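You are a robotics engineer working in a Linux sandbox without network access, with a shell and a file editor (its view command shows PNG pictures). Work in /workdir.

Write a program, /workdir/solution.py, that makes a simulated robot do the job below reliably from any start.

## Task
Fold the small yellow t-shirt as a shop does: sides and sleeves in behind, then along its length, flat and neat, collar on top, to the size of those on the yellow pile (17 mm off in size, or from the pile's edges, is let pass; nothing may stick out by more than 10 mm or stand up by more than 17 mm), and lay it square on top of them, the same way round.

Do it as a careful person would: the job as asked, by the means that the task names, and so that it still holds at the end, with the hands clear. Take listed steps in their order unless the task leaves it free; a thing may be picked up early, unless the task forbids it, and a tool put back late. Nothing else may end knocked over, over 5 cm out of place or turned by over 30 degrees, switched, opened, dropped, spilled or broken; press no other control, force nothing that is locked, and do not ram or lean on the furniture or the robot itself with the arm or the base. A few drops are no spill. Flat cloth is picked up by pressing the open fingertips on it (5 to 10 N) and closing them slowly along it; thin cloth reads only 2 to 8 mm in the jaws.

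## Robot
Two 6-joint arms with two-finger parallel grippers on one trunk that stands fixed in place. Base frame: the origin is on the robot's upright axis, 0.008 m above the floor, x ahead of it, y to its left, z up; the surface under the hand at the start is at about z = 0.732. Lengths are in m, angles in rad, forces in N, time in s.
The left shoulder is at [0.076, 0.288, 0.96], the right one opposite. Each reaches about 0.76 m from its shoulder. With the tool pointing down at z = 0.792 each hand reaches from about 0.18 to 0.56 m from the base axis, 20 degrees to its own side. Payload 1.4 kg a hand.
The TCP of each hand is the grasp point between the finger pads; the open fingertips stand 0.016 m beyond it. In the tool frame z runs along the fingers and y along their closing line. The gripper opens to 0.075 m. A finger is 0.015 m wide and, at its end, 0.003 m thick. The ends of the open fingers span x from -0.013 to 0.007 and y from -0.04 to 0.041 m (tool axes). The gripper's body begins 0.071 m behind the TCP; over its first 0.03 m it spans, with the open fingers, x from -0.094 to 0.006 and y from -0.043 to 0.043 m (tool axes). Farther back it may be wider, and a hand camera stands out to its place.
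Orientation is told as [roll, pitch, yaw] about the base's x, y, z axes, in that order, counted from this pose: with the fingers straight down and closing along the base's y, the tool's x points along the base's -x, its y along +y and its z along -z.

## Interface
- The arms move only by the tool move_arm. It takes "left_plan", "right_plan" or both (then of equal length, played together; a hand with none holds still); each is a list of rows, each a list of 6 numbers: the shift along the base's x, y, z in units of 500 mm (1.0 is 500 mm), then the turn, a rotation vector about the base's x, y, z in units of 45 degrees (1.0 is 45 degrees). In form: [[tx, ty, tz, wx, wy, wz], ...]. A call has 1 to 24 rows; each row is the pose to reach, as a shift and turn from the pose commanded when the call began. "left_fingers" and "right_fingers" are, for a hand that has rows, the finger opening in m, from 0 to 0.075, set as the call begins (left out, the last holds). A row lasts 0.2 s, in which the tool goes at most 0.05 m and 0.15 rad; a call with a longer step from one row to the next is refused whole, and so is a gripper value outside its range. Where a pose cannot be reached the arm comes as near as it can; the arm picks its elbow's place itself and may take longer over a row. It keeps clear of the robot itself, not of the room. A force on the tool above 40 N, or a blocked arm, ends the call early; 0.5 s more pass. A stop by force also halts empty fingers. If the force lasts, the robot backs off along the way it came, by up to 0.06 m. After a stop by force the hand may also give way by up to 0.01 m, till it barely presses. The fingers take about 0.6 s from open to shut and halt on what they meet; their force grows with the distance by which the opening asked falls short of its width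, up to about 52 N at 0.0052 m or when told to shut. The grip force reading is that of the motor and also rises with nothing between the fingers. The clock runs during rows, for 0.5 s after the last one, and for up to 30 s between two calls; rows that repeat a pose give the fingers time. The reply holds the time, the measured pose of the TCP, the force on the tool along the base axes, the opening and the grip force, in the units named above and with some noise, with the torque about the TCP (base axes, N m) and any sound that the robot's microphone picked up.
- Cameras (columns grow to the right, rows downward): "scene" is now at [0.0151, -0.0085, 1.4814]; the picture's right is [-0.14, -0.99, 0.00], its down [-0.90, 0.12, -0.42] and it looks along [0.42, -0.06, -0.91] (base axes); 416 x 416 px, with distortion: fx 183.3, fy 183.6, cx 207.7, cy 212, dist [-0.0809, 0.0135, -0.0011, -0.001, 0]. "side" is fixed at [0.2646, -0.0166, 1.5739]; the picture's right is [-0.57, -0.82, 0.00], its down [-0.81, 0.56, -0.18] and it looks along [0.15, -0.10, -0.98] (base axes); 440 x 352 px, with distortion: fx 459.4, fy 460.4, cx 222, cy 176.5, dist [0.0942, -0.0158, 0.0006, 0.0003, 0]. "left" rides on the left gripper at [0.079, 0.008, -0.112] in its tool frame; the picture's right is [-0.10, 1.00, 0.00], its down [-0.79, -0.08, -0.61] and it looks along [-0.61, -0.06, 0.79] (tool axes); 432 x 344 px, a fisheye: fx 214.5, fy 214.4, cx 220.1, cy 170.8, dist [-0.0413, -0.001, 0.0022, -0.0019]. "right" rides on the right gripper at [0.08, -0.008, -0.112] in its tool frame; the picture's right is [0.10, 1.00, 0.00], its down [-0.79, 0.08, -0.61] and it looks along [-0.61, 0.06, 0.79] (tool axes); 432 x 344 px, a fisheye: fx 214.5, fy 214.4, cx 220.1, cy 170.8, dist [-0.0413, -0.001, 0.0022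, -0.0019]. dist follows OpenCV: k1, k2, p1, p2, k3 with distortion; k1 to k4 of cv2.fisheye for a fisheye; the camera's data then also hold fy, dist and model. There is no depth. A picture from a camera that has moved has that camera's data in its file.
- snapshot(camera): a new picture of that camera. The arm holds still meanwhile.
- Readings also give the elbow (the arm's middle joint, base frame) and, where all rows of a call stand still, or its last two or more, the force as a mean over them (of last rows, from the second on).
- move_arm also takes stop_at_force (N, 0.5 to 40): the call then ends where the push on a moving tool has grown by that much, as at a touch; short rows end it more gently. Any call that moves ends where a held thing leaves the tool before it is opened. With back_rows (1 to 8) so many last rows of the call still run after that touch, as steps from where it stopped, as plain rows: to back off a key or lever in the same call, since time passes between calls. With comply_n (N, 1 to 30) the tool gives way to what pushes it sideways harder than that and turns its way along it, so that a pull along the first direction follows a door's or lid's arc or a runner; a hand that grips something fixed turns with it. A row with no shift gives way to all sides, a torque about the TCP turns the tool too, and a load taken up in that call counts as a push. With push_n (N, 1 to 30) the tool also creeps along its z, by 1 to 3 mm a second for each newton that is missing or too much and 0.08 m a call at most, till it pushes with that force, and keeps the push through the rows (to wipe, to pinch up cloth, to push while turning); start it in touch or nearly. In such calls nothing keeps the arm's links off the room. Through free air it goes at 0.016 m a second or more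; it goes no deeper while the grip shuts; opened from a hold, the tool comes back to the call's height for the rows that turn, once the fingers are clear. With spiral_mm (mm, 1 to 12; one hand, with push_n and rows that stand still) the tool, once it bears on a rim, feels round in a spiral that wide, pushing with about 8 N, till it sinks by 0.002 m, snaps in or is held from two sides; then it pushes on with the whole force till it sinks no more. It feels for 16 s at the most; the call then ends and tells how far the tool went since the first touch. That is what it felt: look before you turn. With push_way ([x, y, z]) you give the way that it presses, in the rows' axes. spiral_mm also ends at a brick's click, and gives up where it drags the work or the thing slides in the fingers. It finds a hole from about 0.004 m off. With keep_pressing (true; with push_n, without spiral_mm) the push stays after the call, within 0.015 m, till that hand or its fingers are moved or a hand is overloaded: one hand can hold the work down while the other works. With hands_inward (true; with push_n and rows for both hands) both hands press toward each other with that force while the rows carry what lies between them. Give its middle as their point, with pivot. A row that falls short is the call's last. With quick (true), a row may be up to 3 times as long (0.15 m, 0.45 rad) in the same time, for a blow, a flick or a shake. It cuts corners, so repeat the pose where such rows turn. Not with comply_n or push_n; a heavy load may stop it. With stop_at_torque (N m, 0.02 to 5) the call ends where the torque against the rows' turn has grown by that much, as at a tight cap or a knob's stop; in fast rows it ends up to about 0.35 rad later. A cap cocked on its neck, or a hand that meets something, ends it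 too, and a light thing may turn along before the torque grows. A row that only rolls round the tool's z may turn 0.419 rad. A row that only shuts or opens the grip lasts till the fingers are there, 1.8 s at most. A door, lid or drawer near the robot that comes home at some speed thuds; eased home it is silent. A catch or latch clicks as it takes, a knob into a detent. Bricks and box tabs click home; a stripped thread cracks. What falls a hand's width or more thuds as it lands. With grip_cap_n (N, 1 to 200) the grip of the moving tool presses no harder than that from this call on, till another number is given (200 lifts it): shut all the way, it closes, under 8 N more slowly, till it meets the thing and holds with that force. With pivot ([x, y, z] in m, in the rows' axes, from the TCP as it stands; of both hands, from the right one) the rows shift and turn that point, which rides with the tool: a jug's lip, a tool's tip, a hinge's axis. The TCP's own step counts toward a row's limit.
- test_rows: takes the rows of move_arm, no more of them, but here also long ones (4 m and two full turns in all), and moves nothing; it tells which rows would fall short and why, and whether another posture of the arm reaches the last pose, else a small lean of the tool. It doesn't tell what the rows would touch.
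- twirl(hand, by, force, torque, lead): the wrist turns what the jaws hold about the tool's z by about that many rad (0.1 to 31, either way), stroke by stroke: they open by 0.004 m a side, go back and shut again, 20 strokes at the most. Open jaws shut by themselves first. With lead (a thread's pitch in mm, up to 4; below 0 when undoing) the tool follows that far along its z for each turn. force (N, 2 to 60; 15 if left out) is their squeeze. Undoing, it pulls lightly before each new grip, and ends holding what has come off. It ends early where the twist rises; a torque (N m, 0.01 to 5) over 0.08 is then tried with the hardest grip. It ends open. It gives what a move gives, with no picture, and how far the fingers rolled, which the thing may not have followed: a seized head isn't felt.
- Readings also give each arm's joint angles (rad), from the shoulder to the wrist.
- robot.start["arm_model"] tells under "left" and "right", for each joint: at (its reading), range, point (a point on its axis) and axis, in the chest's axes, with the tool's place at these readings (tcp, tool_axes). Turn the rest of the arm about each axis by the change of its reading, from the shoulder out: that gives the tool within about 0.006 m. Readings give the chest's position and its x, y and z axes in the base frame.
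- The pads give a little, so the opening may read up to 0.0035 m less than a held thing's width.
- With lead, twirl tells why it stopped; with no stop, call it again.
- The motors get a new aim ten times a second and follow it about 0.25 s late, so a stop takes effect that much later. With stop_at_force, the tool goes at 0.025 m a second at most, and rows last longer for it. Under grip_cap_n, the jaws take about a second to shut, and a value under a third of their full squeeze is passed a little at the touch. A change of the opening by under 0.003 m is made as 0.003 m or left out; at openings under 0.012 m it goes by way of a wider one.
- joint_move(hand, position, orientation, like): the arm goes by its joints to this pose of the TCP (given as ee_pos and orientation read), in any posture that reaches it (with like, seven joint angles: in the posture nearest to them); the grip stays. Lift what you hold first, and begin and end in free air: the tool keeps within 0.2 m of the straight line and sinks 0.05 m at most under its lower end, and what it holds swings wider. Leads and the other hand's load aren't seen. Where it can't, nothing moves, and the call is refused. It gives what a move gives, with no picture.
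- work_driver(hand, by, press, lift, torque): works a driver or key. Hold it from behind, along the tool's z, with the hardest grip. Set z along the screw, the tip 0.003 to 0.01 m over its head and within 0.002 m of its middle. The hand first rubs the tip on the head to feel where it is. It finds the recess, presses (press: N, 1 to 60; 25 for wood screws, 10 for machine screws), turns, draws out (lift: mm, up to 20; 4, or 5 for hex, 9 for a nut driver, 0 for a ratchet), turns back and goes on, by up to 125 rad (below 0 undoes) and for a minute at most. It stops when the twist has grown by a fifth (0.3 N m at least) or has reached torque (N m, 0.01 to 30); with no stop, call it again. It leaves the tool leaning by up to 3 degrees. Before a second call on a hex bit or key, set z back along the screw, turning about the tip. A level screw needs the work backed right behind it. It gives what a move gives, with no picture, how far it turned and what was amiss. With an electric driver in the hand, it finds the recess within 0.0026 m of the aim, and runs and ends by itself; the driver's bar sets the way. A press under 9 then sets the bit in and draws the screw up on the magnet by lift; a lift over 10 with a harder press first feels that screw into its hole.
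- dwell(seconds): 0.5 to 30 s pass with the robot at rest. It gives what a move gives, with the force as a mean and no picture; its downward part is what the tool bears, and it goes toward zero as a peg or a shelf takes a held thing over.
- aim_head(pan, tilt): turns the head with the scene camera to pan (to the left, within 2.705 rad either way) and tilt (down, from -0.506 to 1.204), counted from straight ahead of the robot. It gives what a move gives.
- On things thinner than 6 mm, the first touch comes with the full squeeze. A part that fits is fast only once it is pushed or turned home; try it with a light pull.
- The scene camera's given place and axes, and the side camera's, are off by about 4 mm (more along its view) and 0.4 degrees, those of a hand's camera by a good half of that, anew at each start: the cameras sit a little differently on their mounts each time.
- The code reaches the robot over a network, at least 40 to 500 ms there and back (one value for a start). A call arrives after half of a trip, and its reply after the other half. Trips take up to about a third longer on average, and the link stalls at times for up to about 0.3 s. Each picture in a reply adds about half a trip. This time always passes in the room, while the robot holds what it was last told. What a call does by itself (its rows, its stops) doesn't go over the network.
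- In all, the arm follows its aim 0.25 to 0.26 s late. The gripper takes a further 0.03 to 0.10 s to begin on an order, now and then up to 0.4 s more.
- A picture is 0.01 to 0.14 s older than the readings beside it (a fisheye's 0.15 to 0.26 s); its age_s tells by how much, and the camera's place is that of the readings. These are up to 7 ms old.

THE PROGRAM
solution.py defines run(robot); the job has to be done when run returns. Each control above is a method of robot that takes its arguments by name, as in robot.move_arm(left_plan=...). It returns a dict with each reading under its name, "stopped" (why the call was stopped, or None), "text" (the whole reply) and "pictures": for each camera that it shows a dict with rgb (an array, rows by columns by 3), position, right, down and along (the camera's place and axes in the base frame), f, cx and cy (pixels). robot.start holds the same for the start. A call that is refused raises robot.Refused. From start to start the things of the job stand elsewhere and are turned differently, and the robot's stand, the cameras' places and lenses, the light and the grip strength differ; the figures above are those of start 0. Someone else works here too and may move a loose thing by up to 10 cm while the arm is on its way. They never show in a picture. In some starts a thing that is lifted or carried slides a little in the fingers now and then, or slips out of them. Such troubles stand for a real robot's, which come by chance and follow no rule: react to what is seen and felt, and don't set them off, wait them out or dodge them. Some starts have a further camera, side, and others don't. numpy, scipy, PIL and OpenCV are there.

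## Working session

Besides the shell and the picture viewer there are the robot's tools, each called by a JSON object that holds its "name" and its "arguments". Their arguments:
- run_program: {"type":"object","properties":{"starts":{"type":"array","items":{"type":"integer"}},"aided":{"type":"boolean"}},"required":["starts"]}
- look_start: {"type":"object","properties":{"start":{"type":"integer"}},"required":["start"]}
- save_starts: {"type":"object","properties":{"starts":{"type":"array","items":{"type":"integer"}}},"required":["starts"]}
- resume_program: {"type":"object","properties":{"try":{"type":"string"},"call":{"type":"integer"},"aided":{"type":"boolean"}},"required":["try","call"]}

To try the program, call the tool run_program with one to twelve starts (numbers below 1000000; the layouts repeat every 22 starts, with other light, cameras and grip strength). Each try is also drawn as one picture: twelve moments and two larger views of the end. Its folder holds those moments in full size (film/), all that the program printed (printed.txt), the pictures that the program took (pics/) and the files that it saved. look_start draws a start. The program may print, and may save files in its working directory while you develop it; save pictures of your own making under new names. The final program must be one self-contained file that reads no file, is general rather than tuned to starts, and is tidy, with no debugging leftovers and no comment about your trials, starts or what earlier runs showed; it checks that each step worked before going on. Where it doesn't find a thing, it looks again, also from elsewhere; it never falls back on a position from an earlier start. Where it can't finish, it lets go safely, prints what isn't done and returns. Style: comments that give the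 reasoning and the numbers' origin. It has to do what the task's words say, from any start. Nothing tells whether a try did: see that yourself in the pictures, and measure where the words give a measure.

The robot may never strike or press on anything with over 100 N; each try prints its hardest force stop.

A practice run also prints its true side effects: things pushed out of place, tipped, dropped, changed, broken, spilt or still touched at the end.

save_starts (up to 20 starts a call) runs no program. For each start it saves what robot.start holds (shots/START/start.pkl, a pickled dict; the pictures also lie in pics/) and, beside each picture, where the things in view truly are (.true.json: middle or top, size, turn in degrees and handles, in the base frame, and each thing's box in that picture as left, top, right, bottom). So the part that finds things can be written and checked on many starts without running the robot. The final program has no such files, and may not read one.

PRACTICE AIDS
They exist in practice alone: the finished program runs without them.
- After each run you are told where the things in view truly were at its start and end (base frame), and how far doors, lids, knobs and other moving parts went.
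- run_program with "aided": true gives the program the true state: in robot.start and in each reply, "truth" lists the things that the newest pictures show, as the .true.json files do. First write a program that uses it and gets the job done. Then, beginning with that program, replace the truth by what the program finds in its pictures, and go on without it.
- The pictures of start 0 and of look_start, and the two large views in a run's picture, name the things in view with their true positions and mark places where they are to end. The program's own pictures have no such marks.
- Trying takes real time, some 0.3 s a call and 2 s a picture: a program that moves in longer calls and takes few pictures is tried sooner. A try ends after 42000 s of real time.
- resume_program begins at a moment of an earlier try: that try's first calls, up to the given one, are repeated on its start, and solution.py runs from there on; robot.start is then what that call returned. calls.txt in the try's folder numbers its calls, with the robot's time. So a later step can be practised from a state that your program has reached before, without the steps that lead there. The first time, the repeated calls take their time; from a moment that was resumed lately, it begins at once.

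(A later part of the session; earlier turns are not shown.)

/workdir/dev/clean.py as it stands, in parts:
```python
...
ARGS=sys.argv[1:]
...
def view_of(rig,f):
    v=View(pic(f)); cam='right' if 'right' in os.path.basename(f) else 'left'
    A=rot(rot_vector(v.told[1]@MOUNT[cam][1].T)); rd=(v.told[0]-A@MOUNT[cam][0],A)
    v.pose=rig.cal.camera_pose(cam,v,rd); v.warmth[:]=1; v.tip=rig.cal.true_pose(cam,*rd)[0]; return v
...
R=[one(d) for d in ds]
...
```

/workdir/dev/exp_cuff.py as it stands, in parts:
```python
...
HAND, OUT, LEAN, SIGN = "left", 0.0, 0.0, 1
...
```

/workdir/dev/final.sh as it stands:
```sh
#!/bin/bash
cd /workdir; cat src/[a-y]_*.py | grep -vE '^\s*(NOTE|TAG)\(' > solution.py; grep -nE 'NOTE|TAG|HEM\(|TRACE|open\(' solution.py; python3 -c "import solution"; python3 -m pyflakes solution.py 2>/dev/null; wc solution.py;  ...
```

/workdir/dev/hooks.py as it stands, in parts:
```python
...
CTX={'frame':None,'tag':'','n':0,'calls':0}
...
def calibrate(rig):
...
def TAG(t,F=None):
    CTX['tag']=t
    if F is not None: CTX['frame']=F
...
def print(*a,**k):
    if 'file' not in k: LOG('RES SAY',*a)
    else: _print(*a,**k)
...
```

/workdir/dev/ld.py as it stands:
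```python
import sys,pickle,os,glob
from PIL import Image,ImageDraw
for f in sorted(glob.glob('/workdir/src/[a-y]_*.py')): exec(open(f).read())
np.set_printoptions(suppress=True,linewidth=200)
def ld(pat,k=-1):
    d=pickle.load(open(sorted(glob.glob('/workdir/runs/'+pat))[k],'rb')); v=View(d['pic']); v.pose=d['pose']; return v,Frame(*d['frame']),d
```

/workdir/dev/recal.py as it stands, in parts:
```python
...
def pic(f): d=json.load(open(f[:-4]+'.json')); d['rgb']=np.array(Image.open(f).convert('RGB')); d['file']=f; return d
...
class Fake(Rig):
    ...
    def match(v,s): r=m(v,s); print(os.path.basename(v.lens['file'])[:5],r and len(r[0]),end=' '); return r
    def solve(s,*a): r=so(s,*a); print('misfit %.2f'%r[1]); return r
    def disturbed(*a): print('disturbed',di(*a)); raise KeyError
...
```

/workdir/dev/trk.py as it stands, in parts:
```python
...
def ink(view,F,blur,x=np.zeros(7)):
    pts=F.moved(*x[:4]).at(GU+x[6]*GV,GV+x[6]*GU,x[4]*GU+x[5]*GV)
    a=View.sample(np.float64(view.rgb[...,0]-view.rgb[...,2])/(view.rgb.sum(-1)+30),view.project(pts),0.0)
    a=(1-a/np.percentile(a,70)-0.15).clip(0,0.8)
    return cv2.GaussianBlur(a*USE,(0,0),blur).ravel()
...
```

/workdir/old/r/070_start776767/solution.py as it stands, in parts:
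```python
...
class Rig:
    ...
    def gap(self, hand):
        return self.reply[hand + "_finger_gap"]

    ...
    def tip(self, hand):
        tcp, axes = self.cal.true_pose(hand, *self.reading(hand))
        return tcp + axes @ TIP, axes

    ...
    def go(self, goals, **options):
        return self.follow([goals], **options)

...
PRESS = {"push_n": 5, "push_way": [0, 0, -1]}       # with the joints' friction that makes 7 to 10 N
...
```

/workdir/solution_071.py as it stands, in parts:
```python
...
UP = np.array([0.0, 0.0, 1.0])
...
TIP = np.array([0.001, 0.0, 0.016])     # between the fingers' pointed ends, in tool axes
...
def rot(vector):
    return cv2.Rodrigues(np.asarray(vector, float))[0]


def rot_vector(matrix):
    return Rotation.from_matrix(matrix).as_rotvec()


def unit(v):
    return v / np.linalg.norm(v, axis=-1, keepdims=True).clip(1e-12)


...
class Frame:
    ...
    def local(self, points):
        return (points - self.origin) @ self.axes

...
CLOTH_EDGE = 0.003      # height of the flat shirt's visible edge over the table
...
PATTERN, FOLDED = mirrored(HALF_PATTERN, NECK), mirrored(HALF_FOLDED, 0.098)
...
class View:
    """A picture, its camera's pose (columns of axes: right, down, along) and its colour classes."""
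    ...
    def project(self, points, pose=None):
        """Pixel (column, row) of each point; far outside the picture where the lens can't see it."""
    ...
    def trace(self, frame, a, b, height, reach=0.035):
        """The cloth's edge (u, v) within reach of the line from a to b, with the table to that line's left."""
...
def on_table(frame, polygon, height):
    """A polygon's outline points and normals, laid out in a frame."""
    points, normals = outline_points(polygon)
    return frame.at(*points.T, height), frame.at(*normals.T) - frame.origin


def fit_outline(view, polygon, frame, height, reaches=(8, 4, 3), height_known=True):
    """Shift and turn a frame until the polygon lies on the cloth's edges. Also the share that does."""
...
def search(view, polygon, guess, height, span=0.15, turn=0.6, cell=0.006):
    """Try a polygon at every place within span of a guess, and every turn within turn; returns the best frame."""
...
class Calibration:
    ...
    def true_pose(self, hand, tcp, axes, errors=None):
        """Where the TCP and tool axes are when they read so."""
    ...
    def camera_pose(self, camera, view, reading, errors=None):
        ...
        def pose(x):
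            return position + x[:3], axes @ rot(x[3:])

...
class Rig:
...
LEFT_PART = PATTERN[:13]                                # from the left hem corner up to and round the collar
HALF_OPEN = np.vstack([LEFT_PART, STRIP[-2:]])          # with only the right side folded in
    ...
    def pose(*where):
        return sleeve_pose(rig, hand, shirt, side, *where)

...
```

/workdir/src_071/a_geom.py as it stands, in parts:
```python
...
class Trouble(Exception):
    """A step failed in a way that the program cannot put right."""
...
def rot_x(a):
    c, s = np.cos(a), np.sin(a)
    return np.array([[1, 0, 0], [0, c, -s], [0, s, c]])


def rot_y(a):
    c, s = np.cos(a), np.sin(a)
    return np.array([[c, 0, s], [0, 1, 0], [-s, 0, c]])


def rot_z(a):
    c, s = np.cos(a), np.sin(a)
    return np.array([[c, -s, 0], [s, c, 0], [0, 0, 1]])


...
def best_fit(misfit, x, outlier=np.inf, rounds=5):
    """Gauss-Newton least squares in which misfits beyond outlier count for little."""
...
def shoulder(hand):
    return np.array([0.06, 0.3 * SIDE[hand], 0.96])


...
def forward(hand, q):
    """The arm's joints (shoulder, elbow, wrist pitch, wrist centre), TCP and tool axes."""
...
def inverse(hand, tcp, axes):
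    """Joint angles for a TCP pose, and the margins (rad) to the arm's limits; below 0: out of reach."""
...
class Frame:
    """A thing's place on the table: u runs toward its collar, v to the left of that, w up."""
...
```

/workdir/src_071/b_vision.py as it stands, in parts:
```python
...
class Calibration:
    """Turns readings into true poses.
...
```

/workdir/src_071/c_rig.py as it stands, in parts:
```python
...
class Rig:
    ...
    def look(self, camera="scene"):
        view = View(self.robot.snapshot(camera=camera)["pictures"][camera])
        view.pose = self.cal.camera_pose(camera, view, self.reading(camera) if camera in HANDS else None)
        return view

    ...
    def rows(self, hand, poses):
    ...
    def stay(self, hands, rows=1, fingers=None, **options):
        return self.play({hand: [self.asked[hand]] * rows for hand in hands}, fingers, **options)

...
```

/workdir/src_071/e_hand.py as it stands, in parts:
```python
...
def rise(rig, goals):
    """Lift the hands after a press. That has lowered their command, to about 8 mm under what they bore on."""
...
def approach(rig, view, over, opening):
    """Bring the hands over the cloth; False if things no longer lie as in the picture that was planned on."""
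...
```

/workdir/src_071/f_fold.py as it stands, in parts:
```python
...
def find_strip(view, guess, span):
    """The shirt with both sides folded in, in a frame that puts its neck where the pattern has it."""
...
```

```bash
cd /workdir && head -3 solution.py && ls -d runs/07[2-9]* && ls runs/073_start776767/pics | tail -8 && python3 - <<'E'
import glob,numpy as np,cv2
from PIL import Image
fs=[f for f in sorted(glob.glob('runs/073_start776767/pics/*left.png'))][-3:]
ims=[cv2.resize(np.array(Image.open(f).convert('RGB'))[70:250,130:310],None,fx=3,fy=3,interpolation=cv2.INTER_CUBIC) for f in fs]
Image.fromarray(np.hstack(ims)).save('/tmp/a.png'); print(fs)
E
```

```text
import numpy as np
from scipy.spatial.transform import Rotation
HAND, OUT, LEAN, SIGN = "left", 0.0, 0.0, 1
runs/073_start776767
100_left.json
100_left.png
102_left.json
102_left.png
104_left.json
104_left.png
['runs/073_start776767/pics/100_left.png', 'runs/073_start776767/pics/102_left.png', 'runs/073_start776767/pics/104_left.png']
```

View /tmp/a.png

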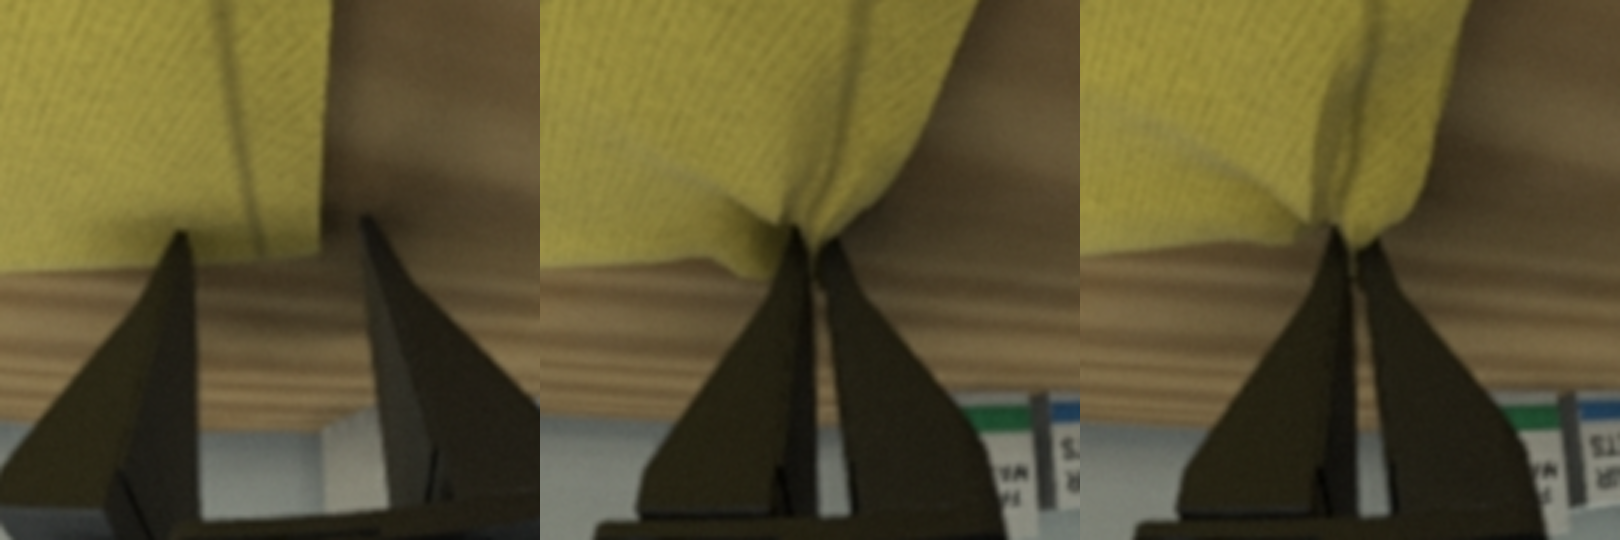

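```bash
cd /workdir && dev/final.sh >/dev/null; cmp solution.py solution_071.py && echo restored; cat dev/mk.sh; cat dev/hooks.py | cut -c1-220; cat > dev/s24.py <<'E'
import sys
src=open('/workdir/dev/clean.py').read().split("ds=sorted")[0]; exec(src)
def NOTE(*a): pass
def scene(rig,f):
    w=View(pic(f)); w.pose=rig.cal.camera_pose('scene',w,None); return w
d='/workdir/runs/071_start776767'; rig=Fake(d); S=calibrate(rig)
w=scene(rig,d+'/pics/090_scene.png'); S=fit_outline(w,LEFT_PART,search(w,HALF_OPEN,S,CLOTH_EDGE),CLOTH_EDGE)[0]
f='/workdir/runs/073_start776767/pics/100_left.png'; v=view_of(rig,f); cam='left'
A=rot(rot_vector(v.told[1]@MOUNT[cam][1].T)); tcp,ax=rig.cal.true_pose(cam,v.told[0]-A@MOUNT[cam][0],A); tip=tcp+ax@TIP
print('tip',S.local(tip)*1e3,'cam',S.local(v.pose[0])*1e3)
v.pose=(v.pose[0]-(S.local(tip)[2]-0.003)*UP,v.pose[1])
np.set_printoptions(precision=1,suppress=True,linewidth=200)
for view in (w,v):
  for a,b in ((PATTERN[2],PATTERN[3]),(PATTERN[4],PATTERN[5])):
    e=view.trace(S,a,b,CLOTH_EDGE,0.02); n=unit((b-a)[::-1]*[-1,1]); print((e-a)@n*1e3)
im=np.array(Image.open(f).convert('RGB')); im=cv2.resize(im,None,fx=2,fy=2)
for p in v.project(on_table(S,PATTERN,CLOTH_EDGE)[0]): cv2.circle(im,tuple(int(x) for x in p*2+0.5),1,(0,0,255),-1)
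Image.fromarray(im).save('/tmp/a.png')
E
python3 dev/s24.py
```

```text
restored
#!/bin/bash
cd /workdir; cat src/[a-y]_*.py dev/hooks.py "$@" > solution.py; python3 -c "import solution"

# ---- development hooks ----
import os, time, pickle
START=int(os.getcwd().split('start')[-1].split('_')[0]) if 'start' in os.getcwd() else -1
T0=time.time()
def LOG(*a):
    with open('log.txt','a') as f: print(*a,file=f)
np.set_printoptions(suppress=True,linewidth=200)
CTX={'frame':None,'tag':'','n':0,'calls':0}
_play=Rig.play
def play(s,paths,fingers=None,**o):
    r=_play(s,paths,fingers,**o)
    F=CTX['frame']
    ex={k:v for k,v in s.reply.items() if isinstance(v,str) and k not in('text','stopped','stops so far')}
    if ex: LOG('   EXTRA',ex)
    if F is not None:
        for h in paths:
            p,R=s.reading(h)
            LOG(f"{CTX['tag']:8s} t={s.reply['t']:.1f} rt={time.time()-T0:.0f} {h[0]} tip={(F.local(s.tip(h)[0])*1e3).round(1)} lag={((p-s.asked[h][0])*1e3).round(1)} {np.degrees(rot_vector(R@s.asked[h][1].T)).round(1)} 
    return r
Rig.play=play
def look(s,camera='scene'):
    r=s.robot.snapshot(camera=camera); view=View(r['pictures'][camera])
    view.pose=s.cal.camera_pose(camera,view,s.reading(camera) if camera in HANDS else None) if camera!='side' else view.told
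    F=CTX['frame']; CTX['truth']=[t for t in r.get('truth') or [] if 'own_corners' in t]
    if F is not None:
        CTX['n']+=1
        pickle.dump(dict(pic=r['pictures'][camera],pose=view.pose,frame=(*F.origin,F.yaw),truth=r.get('truth'),tips={h:s.tip(h) for h in HANDS}),open(f"v{CTX['n']:02d}_{camera}_{CTX['tag']}.pkl",'wb'))
        if r.get('truth') and camera=='scene':
            for t in r['truth']:
                if 'own_corners' in t: LOG('   truth',(F.local(np.array(t['own_corners']+[t['neck']]))*1e3).round().astype(int).tolist(),'top',round((t['top_z']-F.origin[2])*1e3))
    return view
Rig.look=look
def tag(t): CTX['tag']=t
def save_state(rig,name,**kw):
    os.makedirs('/workdir/state',exist_ok=True)
    pickle.dump(dict(errors=rig.cal.errors,table=rig.cal.table,asked=rig.asked,t=rig.reply['t'],**kw),open(name+'.state','wb')); LOG('STATE',name,rig.reply['t'])
_calibrate=calibrate
def calibrate(rig):
    fn=f'/workdir/state/cal_{START}.pkl'; CTX['rig']=rig
    if os.path.exists(fn):
        d=pickle.load(open(fn,'rb')); rig.cal.errors,rig.cal.table=d['errors'],d['table']; F=Frame(*d['F']); rig.face(F.at(0.23,0)+[0,-0.1,0])
    else:
        F=_calibrate(rig); LOG('cal',F.origin,F.yaw,rig.reply['t'],time.time()-T0)
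        pickle.dump(dict(errors=rig.cal.errors,table=rig.cal.table,F=(*F.origin,F.yaw)),open(fn,'wb'))
    TAG('pile',F)
    return F
import glob,traceback
def fmt(x):
    if isinstance(x,np.ndarray): return '['+' '.join(str(int(round(v))) if np.isfinite(v) else 'nan' for v in x.ravel())+']'
    if isinstance(x,(float,np.floating)): return '%.1f'%x if abs(x)<30 else '%.0f'%x
    return str(x)
def NOTE(*a): LOG('RES',*map(fmt,a))
def TAG(t,F=None):
    CTX['tag']=t
    if F is not None: CTX['frame']=F
_print=print
def print(*a,**k):
    if 'file' not in k: LOG('RES SAY',*a)
    else: _print(*a,**k)
def saved_frame(run,pat,k=-1): return Frame(*pickle.load(open(sorted(glob.glob(f'/workdir/runs/{run}_start{START}/v*{pat}.pkl'))[k],'rb'))['frame'])
def resume(robot):
    rig=Rig(robot); d=pickle.load(open(f'/workdir/state/cal_{START}.pkl','rb')); rig.cal.errors,rig.cal.table=d['errors'],d['table']; return rig
main=run
def TRACE(): return traceback.format_exc().splitlines()[-1][:150]+' | '+' '.join(l.split(',')[-1].strip()[3:]+':'+l.split(',')[1][6:] for l in traceback.format_exc().splitlines() if l.startswith('  File'))
def after(rig): TAG('laid'); rig.look()
def run(robot):
    globals().update(globals().get('VAR',{}).get(START,{}))
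    try: main(robot); after(CTX['rig'])
    except Exception as e: LOG('RES FAIL CRASH',TRACE())
def HEM(F): return F.local(np.array(CTX['truth'][0]['own_corners'][:2]))[:,0]*1e3 if CTX['truth'] else ''
def CORN(F): return F.local(np.array(CTX['truth'][0]['corners']))*1e3 if CTX['truth'] else ''
def TOP(rig): return ([(t['top_z']-rig.pile.origin[2])*1e3 for t in rig.robot.snapshot(camera='right').get('truth') or [] if 'own_corners' in t]+[''])[0]
tip [325.37625853 232.57109228  10.70216682] cam [203.68143568 168.196872    74.85584912]
[-10.4  -0.6   1.2   1.4   0.8   0.7   0.8   0.6   1.1   0.7   0.8   0.9   0.9   0.7   0.    0.4   0.    0.    0.4   0.4  -0.2  -1.   -2.5]
[0.9 1.  1.7 1.2 1.2 1.1 1.  0.7 1.  0.2 1.1 0.5 0.4 0.3 1.  1.  0.4 0.8]
[ -2.1  -2.5  -2.9  -3.3  -3.6  -4.   -4.5  -4.8  -5.3  -5.4  -5.8  -5.9  -6.3  -6.3  -6.8  -6.8  -7.2  -7.6  -8.  -10.3]
[-17.2]
```

View /tmp/a.png

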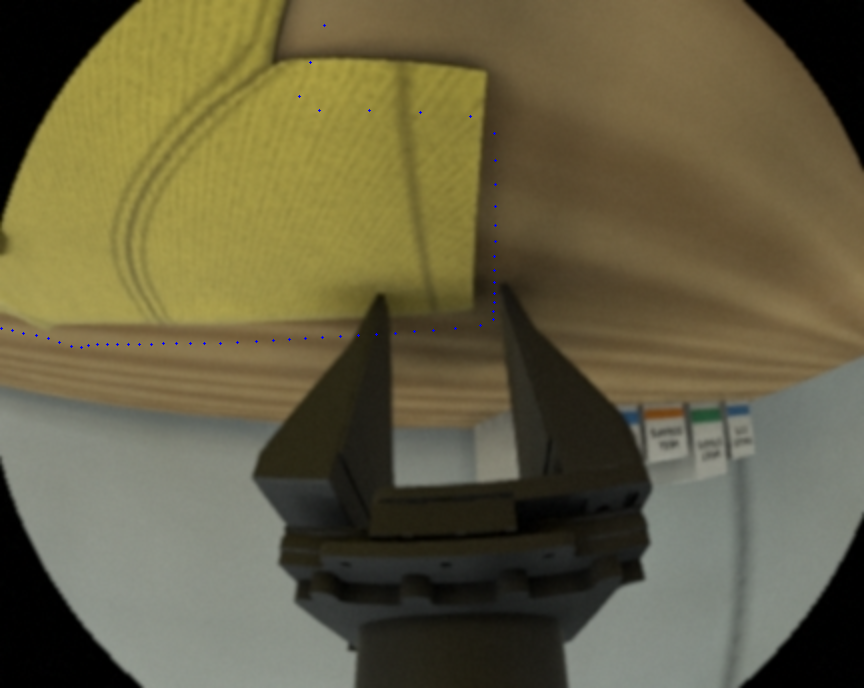

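```bash
cd /workdir && cat > dev/s25.py <<'E'
"""s25.py RUN_START...: per calibration shot, how far a free camera fit moves the fingertips from the model"""
import sys
src=open('/workdir/dev/clean.py').read().split("ds=sorted")[0]; exec(src)
def NOTE(*a): pass
np.set_printoptions(precision=1,suppress=True,linewidth=200)
KEEP={}
so=Calibration.solve
def solve(s,shots,shirt): r=so(s,shots,shirt); KEEP.update(shots=list(shots),misfit=r[1]); return r
Calibration.solve=solve
for a in ARGS:
    d='/workdir/runs/'+a.replace('_','_start'); rig=Fake(d); S=calibrate(rig); cal=rig.cal
    print(a,'misfit %.2f'%KEEP['misfit'],'fingertips',[f[0][0] for f in cal.fingertips])
    for cam,view,rd,(local,found,across) in KEEP['shots']:
        if cam=='scene': continue
        p,A=cal.camera_pose(cam,view,rd); tcp,ax=cal.true_pose(cam,*rd); tip=tcp+ax@TIP
        f=lambda x:np.sum((view.project(S.at(*local.T),(tip+x[:3]+rot(x[3:])@(p-tip),rot(x[3:])@A))-found)*across,1)
        x,r=best_fit(f,np.zeros(6)); print('  ',cam[0],len(local),'rms %.2f -> %.2f'%(f(np.zeros(6)).std(),r.std()),'tip',x[:3]*1e3,'turn',x[3:]*1e3,'q',inverse(cam,*rd)[0]*10)
E
python3 dev/s25.py 071_776767
```

```text
071_776767 misfit 0.33 fingertips ['l', 'l', 'l', 'l', 'l', 'l', 'l', 'l', 'r', 'r', 'r', 'r', 'r', 'r', 'r', 'r']
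   l 167 rms 0.46 -> 0.39 tip [ 0.6 -0.1  1.3] turn [ 0.5  4.5 -0.7] q [-5.   5.4 12.2 12.3 -0.   0.1]
   l 103 rms 0.70 -> 0.47 tip [ 1.6 -0.4 -1.6] turn [-2.6  5.3  9. ] q [-3.8  8.3 12.2  7.3  1.3  5.4]
   l 144 rms 0.47 -> 0.41 tip [ 0.6 -1.  -1. ] turn [-1.5  0.8 -0.9] q [-3.4  3.7 18.9  8.7 -2.9 11.1]
   l 115 rms 0.58 -> 0.36 tip [-0.   0.2  0.6] turn [-4.2 -1.9 -4. ] q [-7.7  8.  12.7 10.6  2.1  1.2]
   l 112 rms 1.67 -> 0.44 tip [11.7 -1.1 -1.2] turn [ 4.4 18.5  4.7] q [-6.8 10.   8.7  8.   0.9 -3.6]
   l 121 rms 0.42 -> 0.20 tip [-2.  -0.  -1.3] turn [ 2.  -8.1 -3.5] q [-10.8   8.9  10.6  11.7   1.  -10.4]
   l 97 rms 0.56 -> 0.32 tip [-1.7  1.8  1.6] turn [-6.4  6.   1. ] q [-9.3 -0.3 24.5  3.4  1.6 -8.8]
   l 140 rms 0.48 -> 0.21 tip [ 0.3  2.7 -0. ] turn [-5.3  2.9  0.6] q [-4.8 -1.3 23.2  6.4 -1.2  0.4]
   r 151 rms 0.48 -> 0.31 tip [-0.5 -1.8 -0.4] turn [ 9.1 -3.4 -0.5] q [ 3.2  5.3 13.  11.6  0.   0.1]
   r 70 rms 0.66 -> 0.32 tip [-1.1 -0.6  2. ] turn [ 0.6  5.3 -1.8] q [ 2.3  6.9 14.2  5.2 -1.3 -5.4]
   r 149 rms 0.41 -> 0.30 tip [ 0.7  0.7 -1.3] turn [ 0.6 -1.   2. ] q [  1.9   2.5  20.4   6.9   3.1 -10.9]
   r 132 rms 0.59 -> 0.29 tip [ 2.6 -1.7  0.7] turn [4.1 5.8 0.6] q [ 6.5  6.9 14.2  8.8 -2.  -0.9]
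   r 85 rms 0.98 -> 0.48 tip [-4.8  7.  -2.4] turn [-30.1 -22.1 -31.6] q [ 5.4  8.5 11.2  5.5 -0.9  3.6]
   r 162 rms 0.46 -> 0.36 tip [-1.  -0.4  1.5] turn [2.1 1.  5. ] q [ 9.6  7.8 12.2  9.7 -1.  10.8]
   r 158 rms 0.42 -> 0.36 tip [-0.6 -0.9 -0.4] turn [ 6.1 -1.9  0.7] q [ 8.7 -1.2 25.   2.4 -2.   9.6]
   r 170 rms 0.41 -> 0.34 tip [-0.2 -0.6 -0.4] turn [ 0.7 -1.  -1.1] q [ 3.8 -2.8 24.1  5.3  1.1  0.1]
```

```bash
cd /workdir && nproc && cat > dev/s26.py <<'E'
"""cache the calibration shots of the newest clean tries, two per layout"""
import sys
src=open('/workdir/dev/clean.py').read().split("ds=sorted")[0]; exec(src)
def NOTE(*a): pass
KEEP={}
so=Calibration.solve
def solve(s,shots,shirt): r=so(s,shots,shirt); KEEP.update(shots=list(shots),misfit=r[1]); return r
Calibration.solve=solve
out={}
lite=lambda v:({k:x for k,x in v.lens.items() if k!='rgb'},v.told)
for d in sorted(glob.glob('/workdir/runs/0[67]*_start*/cal.pkl'))[::-1]:
    d=d[:-8]; L=int(d.split('start')[1])%22
    if len(out.setdefault(L,[]))>=2: continue
    rig=Fake(d); S=calibrate(rig); cal=rig.cal
    out[L].append(dict(name=d.split('/')[-1],S=(*S.origin,S.yaw),errors=cal.errors,shots=[(c,lite(v),r,e) for c,v,r,e in KEEP['shots']],tips=[(h,lite(v),e,f) for h,v,e,f in cal.fingertips]))
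pickle.dump(out,open('/workdir/state/shots.pkl','wb')); print({L:len(v) for L,v in out.items()})
E
time python3 dev/s26.py
cat > dev/s27.py <<'E'
"""which extra terms of the arm model lower the misfit"""
import sys
exec(open('/workdir/dev/ld.py').read())
np.set_printoptions(precision=1,suppress=True,linewidth=220)
D=pickle.load(open('/workdir/state/shots.pkl','rb'))
def mkview(l): v=View.__new__(View); v.lens,v.told=l; v.pose=v.told; return v
def fwd(hand,q,x):
    """x: dict of geometric errors"""
    g=lambda k:x.get(k,0.0)
    swing=rot_z(q[0]); upper=swing@rot_x(g('tw1'))@rot_y(q[1]); fore=upper@rot([g('tw2x'),0,g('tw2z')])@rot_y(q[2]-np.pi/2)
    wrist=fore@rot([g('tw3x'),0,g('tw3z')])@rot_y(q[3]); flange=wrist@rot_x(g('tw4'))@rot_z(q[4])@rot_y(g('tw5'))@rot_x(q[5])
    p=shoulder(hand)+swing@[0.02+g('l0'),g('l0y'),0]+(UPPER_ARM+g('l1'))*upper[:,2]+fore@(FOREARM*(1+4*g('l2')))+(WRIST+g('l3'))*wrist[:,0]
    return p+flange@(HAND+[g('hx'),g('hy'),g('hz')]),flange@rot([0,g('ty'),g('tz')])@FLANGE
def true_pose(hand,tcp,axes,e,x,prev=None):
    g=lambda k:x.get(k,0.0)
    q=inverse(hand,tcp,axes)[0]; J,mt,ma=forward(hand,q); p=q[1]+q[2]+q[3]-np.pi/2
    dq=e[11:17]+[0,0,0,0,e[17]*np.sin(q[4])*np.cos(q[1]+q[2]+q[3]),0]
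    r=np.linalg.norm((J-J[0])[:,:2],axis=1); r[1]=UPPER_ARM*np.sin(q[1]); rh=r[3]+0.1*np.cos(p)*np.cos(q[4])
    dq=dq+[0,g('sag1')*(0.5*r[1]+0.5*r[2]+rh-0.7)/0.5,g('sag2')*(0.5*r[2]+rh-1.5*r[1]-0.35)/0.25,g('sag3')*np.cos(p)*np.cos(q[4]),0,g('sag5')*np.cos(p)*np.sin(q[5])]
    mid=np.array([-0.6*SIDE[hand],0.5,1.6,0.8,0,0])
    dq=dq+[g('gain%d'%k)*(q[k]-mid[k])+g('quad%d'%k)*(q[k]-mid[k])**2 for k in range(6)]
    if prev is not None: dq=dq+[g('lash%d'%k)*np.sign(q[k]-prev[k]) for k in range(6)]
    dq=dq+[0,0,0,g('gl3')*np.tanh(10*(np.cos(p)*0.17-0.044*np.sin(p)*np.cos(q[5])*0.5)/0.17),g('gl4')*np.tanh(10*q[4]),0]
    t,a=fwd(hand,q+dq,x); tilt=rot([e[9],e[10],0.0]); t=shoulder(hand)+e[6:9]+tilt@(t-shoulder(hand))
    return tcp+t-mt,tilt@a@ma.T@axes
EXTRA={**{k:0.01 for k in 'tw1 tw2x tw2z tw3x tw3z tw4 tw5 ty tz'.split()},**{k:0.005 for k in 'l0 l0y l1 l2 l3 hx hy hz'.split()},
       **{k:0.02 for k in 'sag1 sag2 sag3 sag5'.split()},**{f'{n}{k}':s for n,s in (('gain',0.02),('quad',0.02),('lash',0.005)) for k in range(6)},'gl3':0.01,'gl4':0.01}
K=list(EXTRA); N=18+len(K)
def linear(T):
    shots=[(c,mkview(v),r,e) for c,v,r,e in T['shots']]; tips=[(h,mkview(v),e,f) for h,v,e,f in T['tips']]
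    parts={'scene':slice(4,10),'left':slice(10,10+N),'right':slice(10+N,10+2*N)}
    def f(x):
        F=Frame(*x[:4]); rows=[]; prev=dict(PARK)
        for c,v,rd,(local,found,across) in shots:
            e=x[parts[c]]; p,A=v.told
            if c in HANDS:
                t,a=true_pose(c,*rd,e,dict(zip(K,e[18:])),prev[c]); prev[c]=inverse(c,*rd)[0]; R=a@rd[1].T; p,A=t+R@(p-rd[0]),R@A
            rows.append((2.0 if c=='scene' else 0.4)*np.sum((v.project(F.at(*local.T),(p+A@e[:3],A@rot(e[3:6])))-found)*across,1))
        for h,v,ends,found in tips:
            e,(p,A)=x[parts[h]],v.told; rows.append((v.project(ends,(p+A@e[:3],A@rot(e[3:6])))-found).ravel())
        return np.concatenate(rows)
    z=np.zeros(len(K)); E=T['errors']; x0=np.concatenate([T['S'],E['scene'],E['left'],z,E['right'],z]); r=f(x0)
    return x0,r,np.stack([(f(x0+s)-r)/1e-6 for s in 1e-6*np.eye(len(x0))],1)
def fit(L,keys,spread=None):
    x0,r,J=L; a=list(spread or Calibration.ARM_SPREAD)+[keys.get(k,1e-9) for k in K]; s=np.array([1e3]*4+Calibration.HEAD_SPREAD+2*a)
    H=J.T@J+np.diag(s**-2.0); d=-np.linalg.solve(H,J.T@r+x0*s**-2.0*(s<1)); x=x0+d
    return np.sum((r+J@d)**2)+np.sum((x/s)[4:]**2)+np.linalg.slogdet(H*np.outer(s,s))[1],x
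if __name__=='__main__':
    LIN={(L,k):linear(T) for L in sorted(D) for k,T in enumerate(D[L])}; pickle.dump(LIN,open('/workdir/state/lin.pkl','wb'))
    keys={}
    for _ in range(6):
        base=np.array([fit(l,keys)[0] for l in LIN.values()])
        gain={k:base-[fit(l,{**keys,k:EXTRA[k]})[0] for l in LIN.values()] for k in K if k not in keys}
        top=sorted(gain,key=lambda k:-gain[k].mean()); print('base %.0f'%base.mean(),[(k,round(gain[k].mean(),1),round(gain[k][26:28].mean())) for k in top[:7]]); print('   ',gain[top[0]][::2].round())
        keys[top[0]]=EXTRA[top[0]]
E
time OMP_NUM_THREADS=1 python3 dev/s27.py | sed 's/np.float64//g'
```

```text
2
{6: 2, 21: 2, 13: 2, 14: 2, 16: 2, 20: 2, 2: 2, 1: 2, 5: 2, 3: 2, 19: 2, 12: 2, 11: 2, 9: 2, 7: 2, 10: 2, 0: 2, 8: 2, 4: 2, 17: 2, 18: 2, 15: 2}
base 556 [('hy', (16.6), 20), ('sag3', (11.2), 8), ('sag2', (10.5), 5), ('l3', (10.1), 7), ('hx', (9.4), 6), ('gl3', (8.1), 1), ('quad2', (5.2), -5)]
    [17. 18. 24. 21. 11.  4.  7. 29. 15. 30. 14. 13.  8. 17.  6. 20. 13. 18. 35. 19. 12. 19.]
base 540 [('hx', (3.1), 1), ('sag3', (1.2), 4), ('l3', (0.8), 4), ('quad4', (0.2), 1), ('sag2', (0.1), -1), ('gain4', (-0.2), 0), ('gl3', (-0.3), 0)]
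    [-1.  5.  4.  3.  5.  5. -1.  8.  3. 20. -0.  6. -2. -0.  0.  2.  3.  1.  7.  2.  4. -0.]
base 537 [('quad0', (0.4), 5), ('quad4', (-0.1), 0), ('gain4', (-0.8), 0), ('quad3', (-1.0), 0), ('tw5', (-1.1), 0), ('sag5', (-1.5), -1), ('tw4', (-1.7), -3)]
    [ 1. -4.  0. -0.  2.  4. -4. -4.  3.  1. -4.  5. -3.  6. -3. -4. -0. -2.  0.  8. -4. -1.]
base 536 [('quad4', (-0.1), 1), ('gain4', (-0.8), 0), ('tw5', (-1.0), 0), ('quad3', (-1.4), 0), ('l3', (-1.8), 1), ('tw4', (-1.9), -3), ('tw1', (-1.9), -2)]
    [ 0. -0. -0.  0.  1. -0. -0. -0.  0. -0. -1. -0.  0.  0. -0. -0.  0.  0. -1. -0. -0.  0.]
base 536 [('gain4', (-0.8), 0), ('tw5', (-1.0), 0), ('quad3', (-1.2), 0), ('l3', (-1.8), 1), ('tw4', (-1.9), -3), ('ty', (-1.9), 1), ('tw1', (-2.0), -2)]
    [-1. -1. -1. -1. -1. -1. -1. -1. -1. -1. -1. -1. -1. -0. -1. -1. -1. -1. -1. -1. -1. -0.]
base 537 [('tw5', (-1.0), 0), ('quad3', (-1.2), 0), ('l3', (-1.8), 1), ('tw4', (-1.8), -2), ('ty', (-1.9), 1), ('tw1', (-2.0), -2), ('sag5', (-2.3), -3)]
    [-1. -1. -2. -1. -0. -1. -1. -1. -1. -1. -1. -1. -2. -0. -1. -2.  0. -1. -1. -2. -0. -0.]
real	1m15.742s
user	1m46.709s
sys	0m0.813s

real	0m38.774s
user	0m38.570s
sys	0m0.200s
```

```bash
cd /workdir && cat > dev/s28.py <<'E'
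__name__='x'
exec(open('/workdir/dev/s27.py').read())
LIN=pickle.load(open('/workdir/state/lin.pkl','rb'))
keys={'hy':0.005,'hx':0.005,'hz':0.005}
for (L,k),l in LIN.items():
    if k: continue
    x=fit(l,keys)[1]; T=D[L][k]; F=Frame(*x[:4]); out=[]
    for j,h in enumerate(HANDS):
        e=x[10+j*N:10+(j+1)*N]; X=dict(zip(K,e[18:])); rms=[]; mags=[]
        for c,v,rd,(local,found,across) in T['shots']:
            if c!=h: continue
            v=mkview(v); p,A=v.told; t,a=true_pose(c,*rd,e,X); R=a@rd[1].T; p,A=t+R@(p-rd[0]),R@A; p,A=p+A@e[:3],A@rot(e[3:6])
            f=lambda y:np.append(np.sum((v.project(F.at(*local.T),(t+y[:3]+rot(y[3:])@(p-t),rot(y[3:])@A))-found)*across,1),y[3:]/0.001)
            y,r=best_fit(f,np.zeros(6)); rms.append(f(np.zeros(6)).std())
            if L==13 and h=='left' or L==10 and h=='left': print('     model',(t-rd[0])*1e3,'free',(t+y[:3]-rd[0])*1e3,y[3:]*1e3,'rms %.2f %.2f'%(rms[-1],r.std()),v.lens.get('age_s'))
        out.append('h %s q3 %3.0f rms %s'%(np.array([X[k] for k in('hx','hy','hz')])*1e3,e[14]*1e3,' '.join('%2.0f'%(10*r) for r in rms)))
    print('%2d'%L,' | '.join(o.ljust(54) for o in out))
E
python3 dev/s28.py
```

```text
 0 h [-0.7  3.7 -1. ] q3  59 rms  4  4  4  4  8  5  4  5  | h [-2.2 -1.7 -1.2] q3 -12 rms  5  6  4  5  8  5  3  4 
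 1 h [-2.2  3.3 -0.5] q3  12 rms  5  7  5  4  7  5  3  4  | h [-4.2 -1.3 -2.3] q3 -26 rms  4  4  4  4  6  3  4  4 
 2 h [-3.   3.5 -1. ] q3 -13 rms  5  7  4  4  8  5  3  3  | h [-2.9 -1.9 -1.1] q3  10 rms  4  4  3  4  8  5  5  4 
 3 h [-2.9  3.7 -0.7] q3  17 rms  5  6  5  4  8  5  4  4  | h [-2.2 -1.6 -1.5] q3 -50 rms  4  4  4  5  7  4  4  4 
 4 h [-3.3  3.5 -1.5] q3  93 rms  4  6  5  5  7  5  4  4  | h [-2.2 -0.8 -0.5] q3 -70 rms  5  8  4  4  6  5  4  4 
 5 h [-3.2  2.  -0.3] q3  17 rms  4  5  5  4  7  5  4  4  | h [-3.  -1.4 -1.1] q3 -19 rms  5  7  4  4  7  6  4  4 
 6 h [-2.4  2.6 -0.9] q3 -39 rms  4  6  5  4  8  5  3  4  | h [ 0.1 -1.  -0.2] q3 -57 rms  5  4  3  3  6  3  3  4 
 7 h [-4.1  3.5  0.7] q3 -79 rms  5  8  5  4  6  6  4  4  | h [-3.7 -1.2 -0.8] q3   9 rms  3  4  3  4  6  4  5  4 
 8 h [-3.5  3.  -0.1] q3  37 rms  5  6  5  4  8  5  4  4  | h [-1.6 -1.9 -1.8] q3  24 rms  3  4  4  4  8  5  4  4 
 9 h [-6.4  4.5 -1. ] q3  10 rms  4  8  5  3  7  5  5  5  | h [-1.8 -1.3 -1.1] q3 -23 rms  4  4  4  5  8  5  5  5 
     model [ 1.9  3.2 -4.1] free [ 1.7  3.8 -2.6] [-0.3 -0.2  0.4] rms 0.34 0.32 0.227
     model [  2.9   1.4 -12.2] free [  2.2   1.  -11.6] [-0.6 -0.  -0.1] rms 0.55 0.38 0.241
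     model [ 4.4 -1.1 -5.6] free [ 4.6 -1.4 -6.3] [-0.5 -1.1  0.1] rms 0.45 0.39 0.219
     model [ 3.5  9.7 -4.9] free [ 4.2 10.3 -5. ] [-0.6  0.8  0.2] rms 0.50 0.43 0.216
     model [  1.7   8.9 -15.5] free [  4.3   8.8 -16.6] [1.  1.7 0.4] rms 0.77 0.66 0.237
     model [ 3.8 16.  -9.7] free [  3.6  16.  -10. ] [ 0.2  1.1 -1.7] rms 0.53 0.46 0.223
     model [  1.7  12.5 -13.6] free [  2.1  12.  -13.4] [0.  0.  0.7] rms 0.42 0.35 0.221
     model [ 1.2  3.1 -8.8] free [ 0.3  3.3 -8.4] [ 0.8 -0.6  0. ] rms 0.34 0.29 0.242
10 h [-2.7  3.1 -0.7] q3  71 rms  3  6  4  5  8  5  4  3  | h [-0.8 -0.3  0.2] q3 -34 rms  2  3  4  3  5  4  4  3 
11 h [-2.7  2.8 -1. ] q3 -14 rms  3  5  4  5  9  5  5  5  | h [-3.4 -1.7 -0.7] q3  48 rms  4  8  5  6  8  5  4  3 
12 h [-1.1  2.4  0.2] q3 -29 rms  4  4  3  4  6  3  3  4  | h [-2.  -1.8 -1.4] q3 -34 rms  5  6  4  4  8  5  4  3 
     model [-1.4 -9.3 -0.3] free [-2.3 -9.8  0.7] [0.1 0.4 0.1] rms 0.54 0.40 0.203
     model [ 0.1 -4.3  5.3] free [ 1.2 -5.7  4.1] [-0.   0.5  1.4] rms 0.66 0.59 0.226
     model [ 2.4 -9.2 -0.3] free [ 2.5 -8.9 -0.4] [-0.7  0.3 -0. ] rms 0.42 0.41 0.222
     model [ -4.2 -14.   -4.9] free [ -4.7 -14.4  -4.3] [ 0.3 -0.9 -0.9] rms 0.51 0.43 0.219
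     model [-2.7 -8.5  4.1] free [ 4.1 -9.1  2.6] [0.4 2.2 1.1] rms 1.54 0.77 0.215
     model [-10.7 -17.9  -4.1] free [-11.7 -17.9  -3.5] [ 0.2 -0.2 -0.8] rms 0.29 0.28 0.201
     model [-11.3 -18.1   5. ] free [-12.1 -17.7   5.4] [-0.7  1.2  0.4] rms 0.50 0.46 0.231
     model [ -2.  -11.2   4.4] free [-2.1 -9.4  5.6] [-0.6  0.9  0.6] rms 0.43 0.29 0.218
13 h [ 1.8  3.1 -0.4] q3 -88 rms  5  7  4  5 15  3  5  4  | h [-1.9 -2.4 -1.5] q3  71 rms  4  5  5  4  9  5  4  4 
14 h [-2.8  2.2 -0.7] q3 -47 rms  3  4  4  4  8  5  5  4  | h [-1.5 -1.4 -0.7] q3 -30 rms  4  5  4  4  8  4  4  3 
15 h [-1.3  2.5  0.4] q3  35 rms  3  3  3  4  6  3  3  4  | h [-3.7 -2.7 -0.3] q3 -73 rms  5  8  4  5  8  5  3  4 
16 h [-4.1  2.6  0.6] q3 -23 rms  5  7  5  4  5  6  5  6  | h [-1.3 -1.4 -0.8] q3  10 rms  4  5  4  5  8  5  5  4 
17 h [-3.1  2.8 -0. ] q3  -6 rms  5  7  4  4  5  5  4  5  | h [-1.4 -2.4 -1.4] q3  43 rms  4  4  3  4  7  4  5  4 
18 h [-3.2  3.7 -0.5] q3   3 rms  4  5  5  4  8  5  4  3  | h [-4.  -2.6 -1.2] q3 -54 rms  4  3  4  5  8  4  7  5 
19 h [-2.8  3.6 -0.6] q3  20 rms  5  7  5  5  8  5  5  3  | h [-1.9 -1.8 -1.6] q3 -37 rms  5  6  5  4  8  7  5  4 
20 h [-3.2  2.7  0.1] q3 -11 rms  5  7  5  5  4  5  5  6  | h [-3.1 -0.8 -0.1] q3  28 rms  3  4  3  3  5  3  4    
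21 h [-2.7  2.9 -0.7] q3  54 rms  4  6  4  4  8  6  6  4  | h [-0.7 -2.6 -0.7] q3 -16 rms  5  5  3  4  8  4  3  5 
```

```bash
cd /workdir && ls state/cal_{35,32,28,45,26,29,22,27,33,34,36,43}.pkl >/dev/null && cat > dev/var_cuff.py <<'E'

def pinch(rig, view, over, down, lifted, opening, least=0.0013):
    if not approach(rig, view, over, opening):
        return None
    t=CTX['tag']
    TAG(t+'over'); rig.look(*down)
    rig.go(down)
    rig.stay(down, 5, **PRESS)
    TAG(t+'press'); rig.look(*down); TAG(t)
    rig.stay(down, 3, fingers=0.0, **PRESS)
    heights = np.array([rig.tip(hand)[0][2] - rig.cal.table for hand in down])
    NOTE("gap", *[rig.gap(h) * 1e3 for h in down], heights * 1e3)
    rise(rig, lifted)
    return heights
_carry_cuff=carry_cuff
def carry_cuff(rig, view, shirt, outline, side):
    CTX['frame']=shirt
    return _carry_cuff(rig, view, shirt, outline, side)
def fold_length(rig, frame):
    TAG("strip", frame); find_strip(rig.look(), frame, 0.15)
    raise Trouble("experiment ends here")
E
dev/mk.sh dev/var_cuff.py
```

```text
(no output)
```

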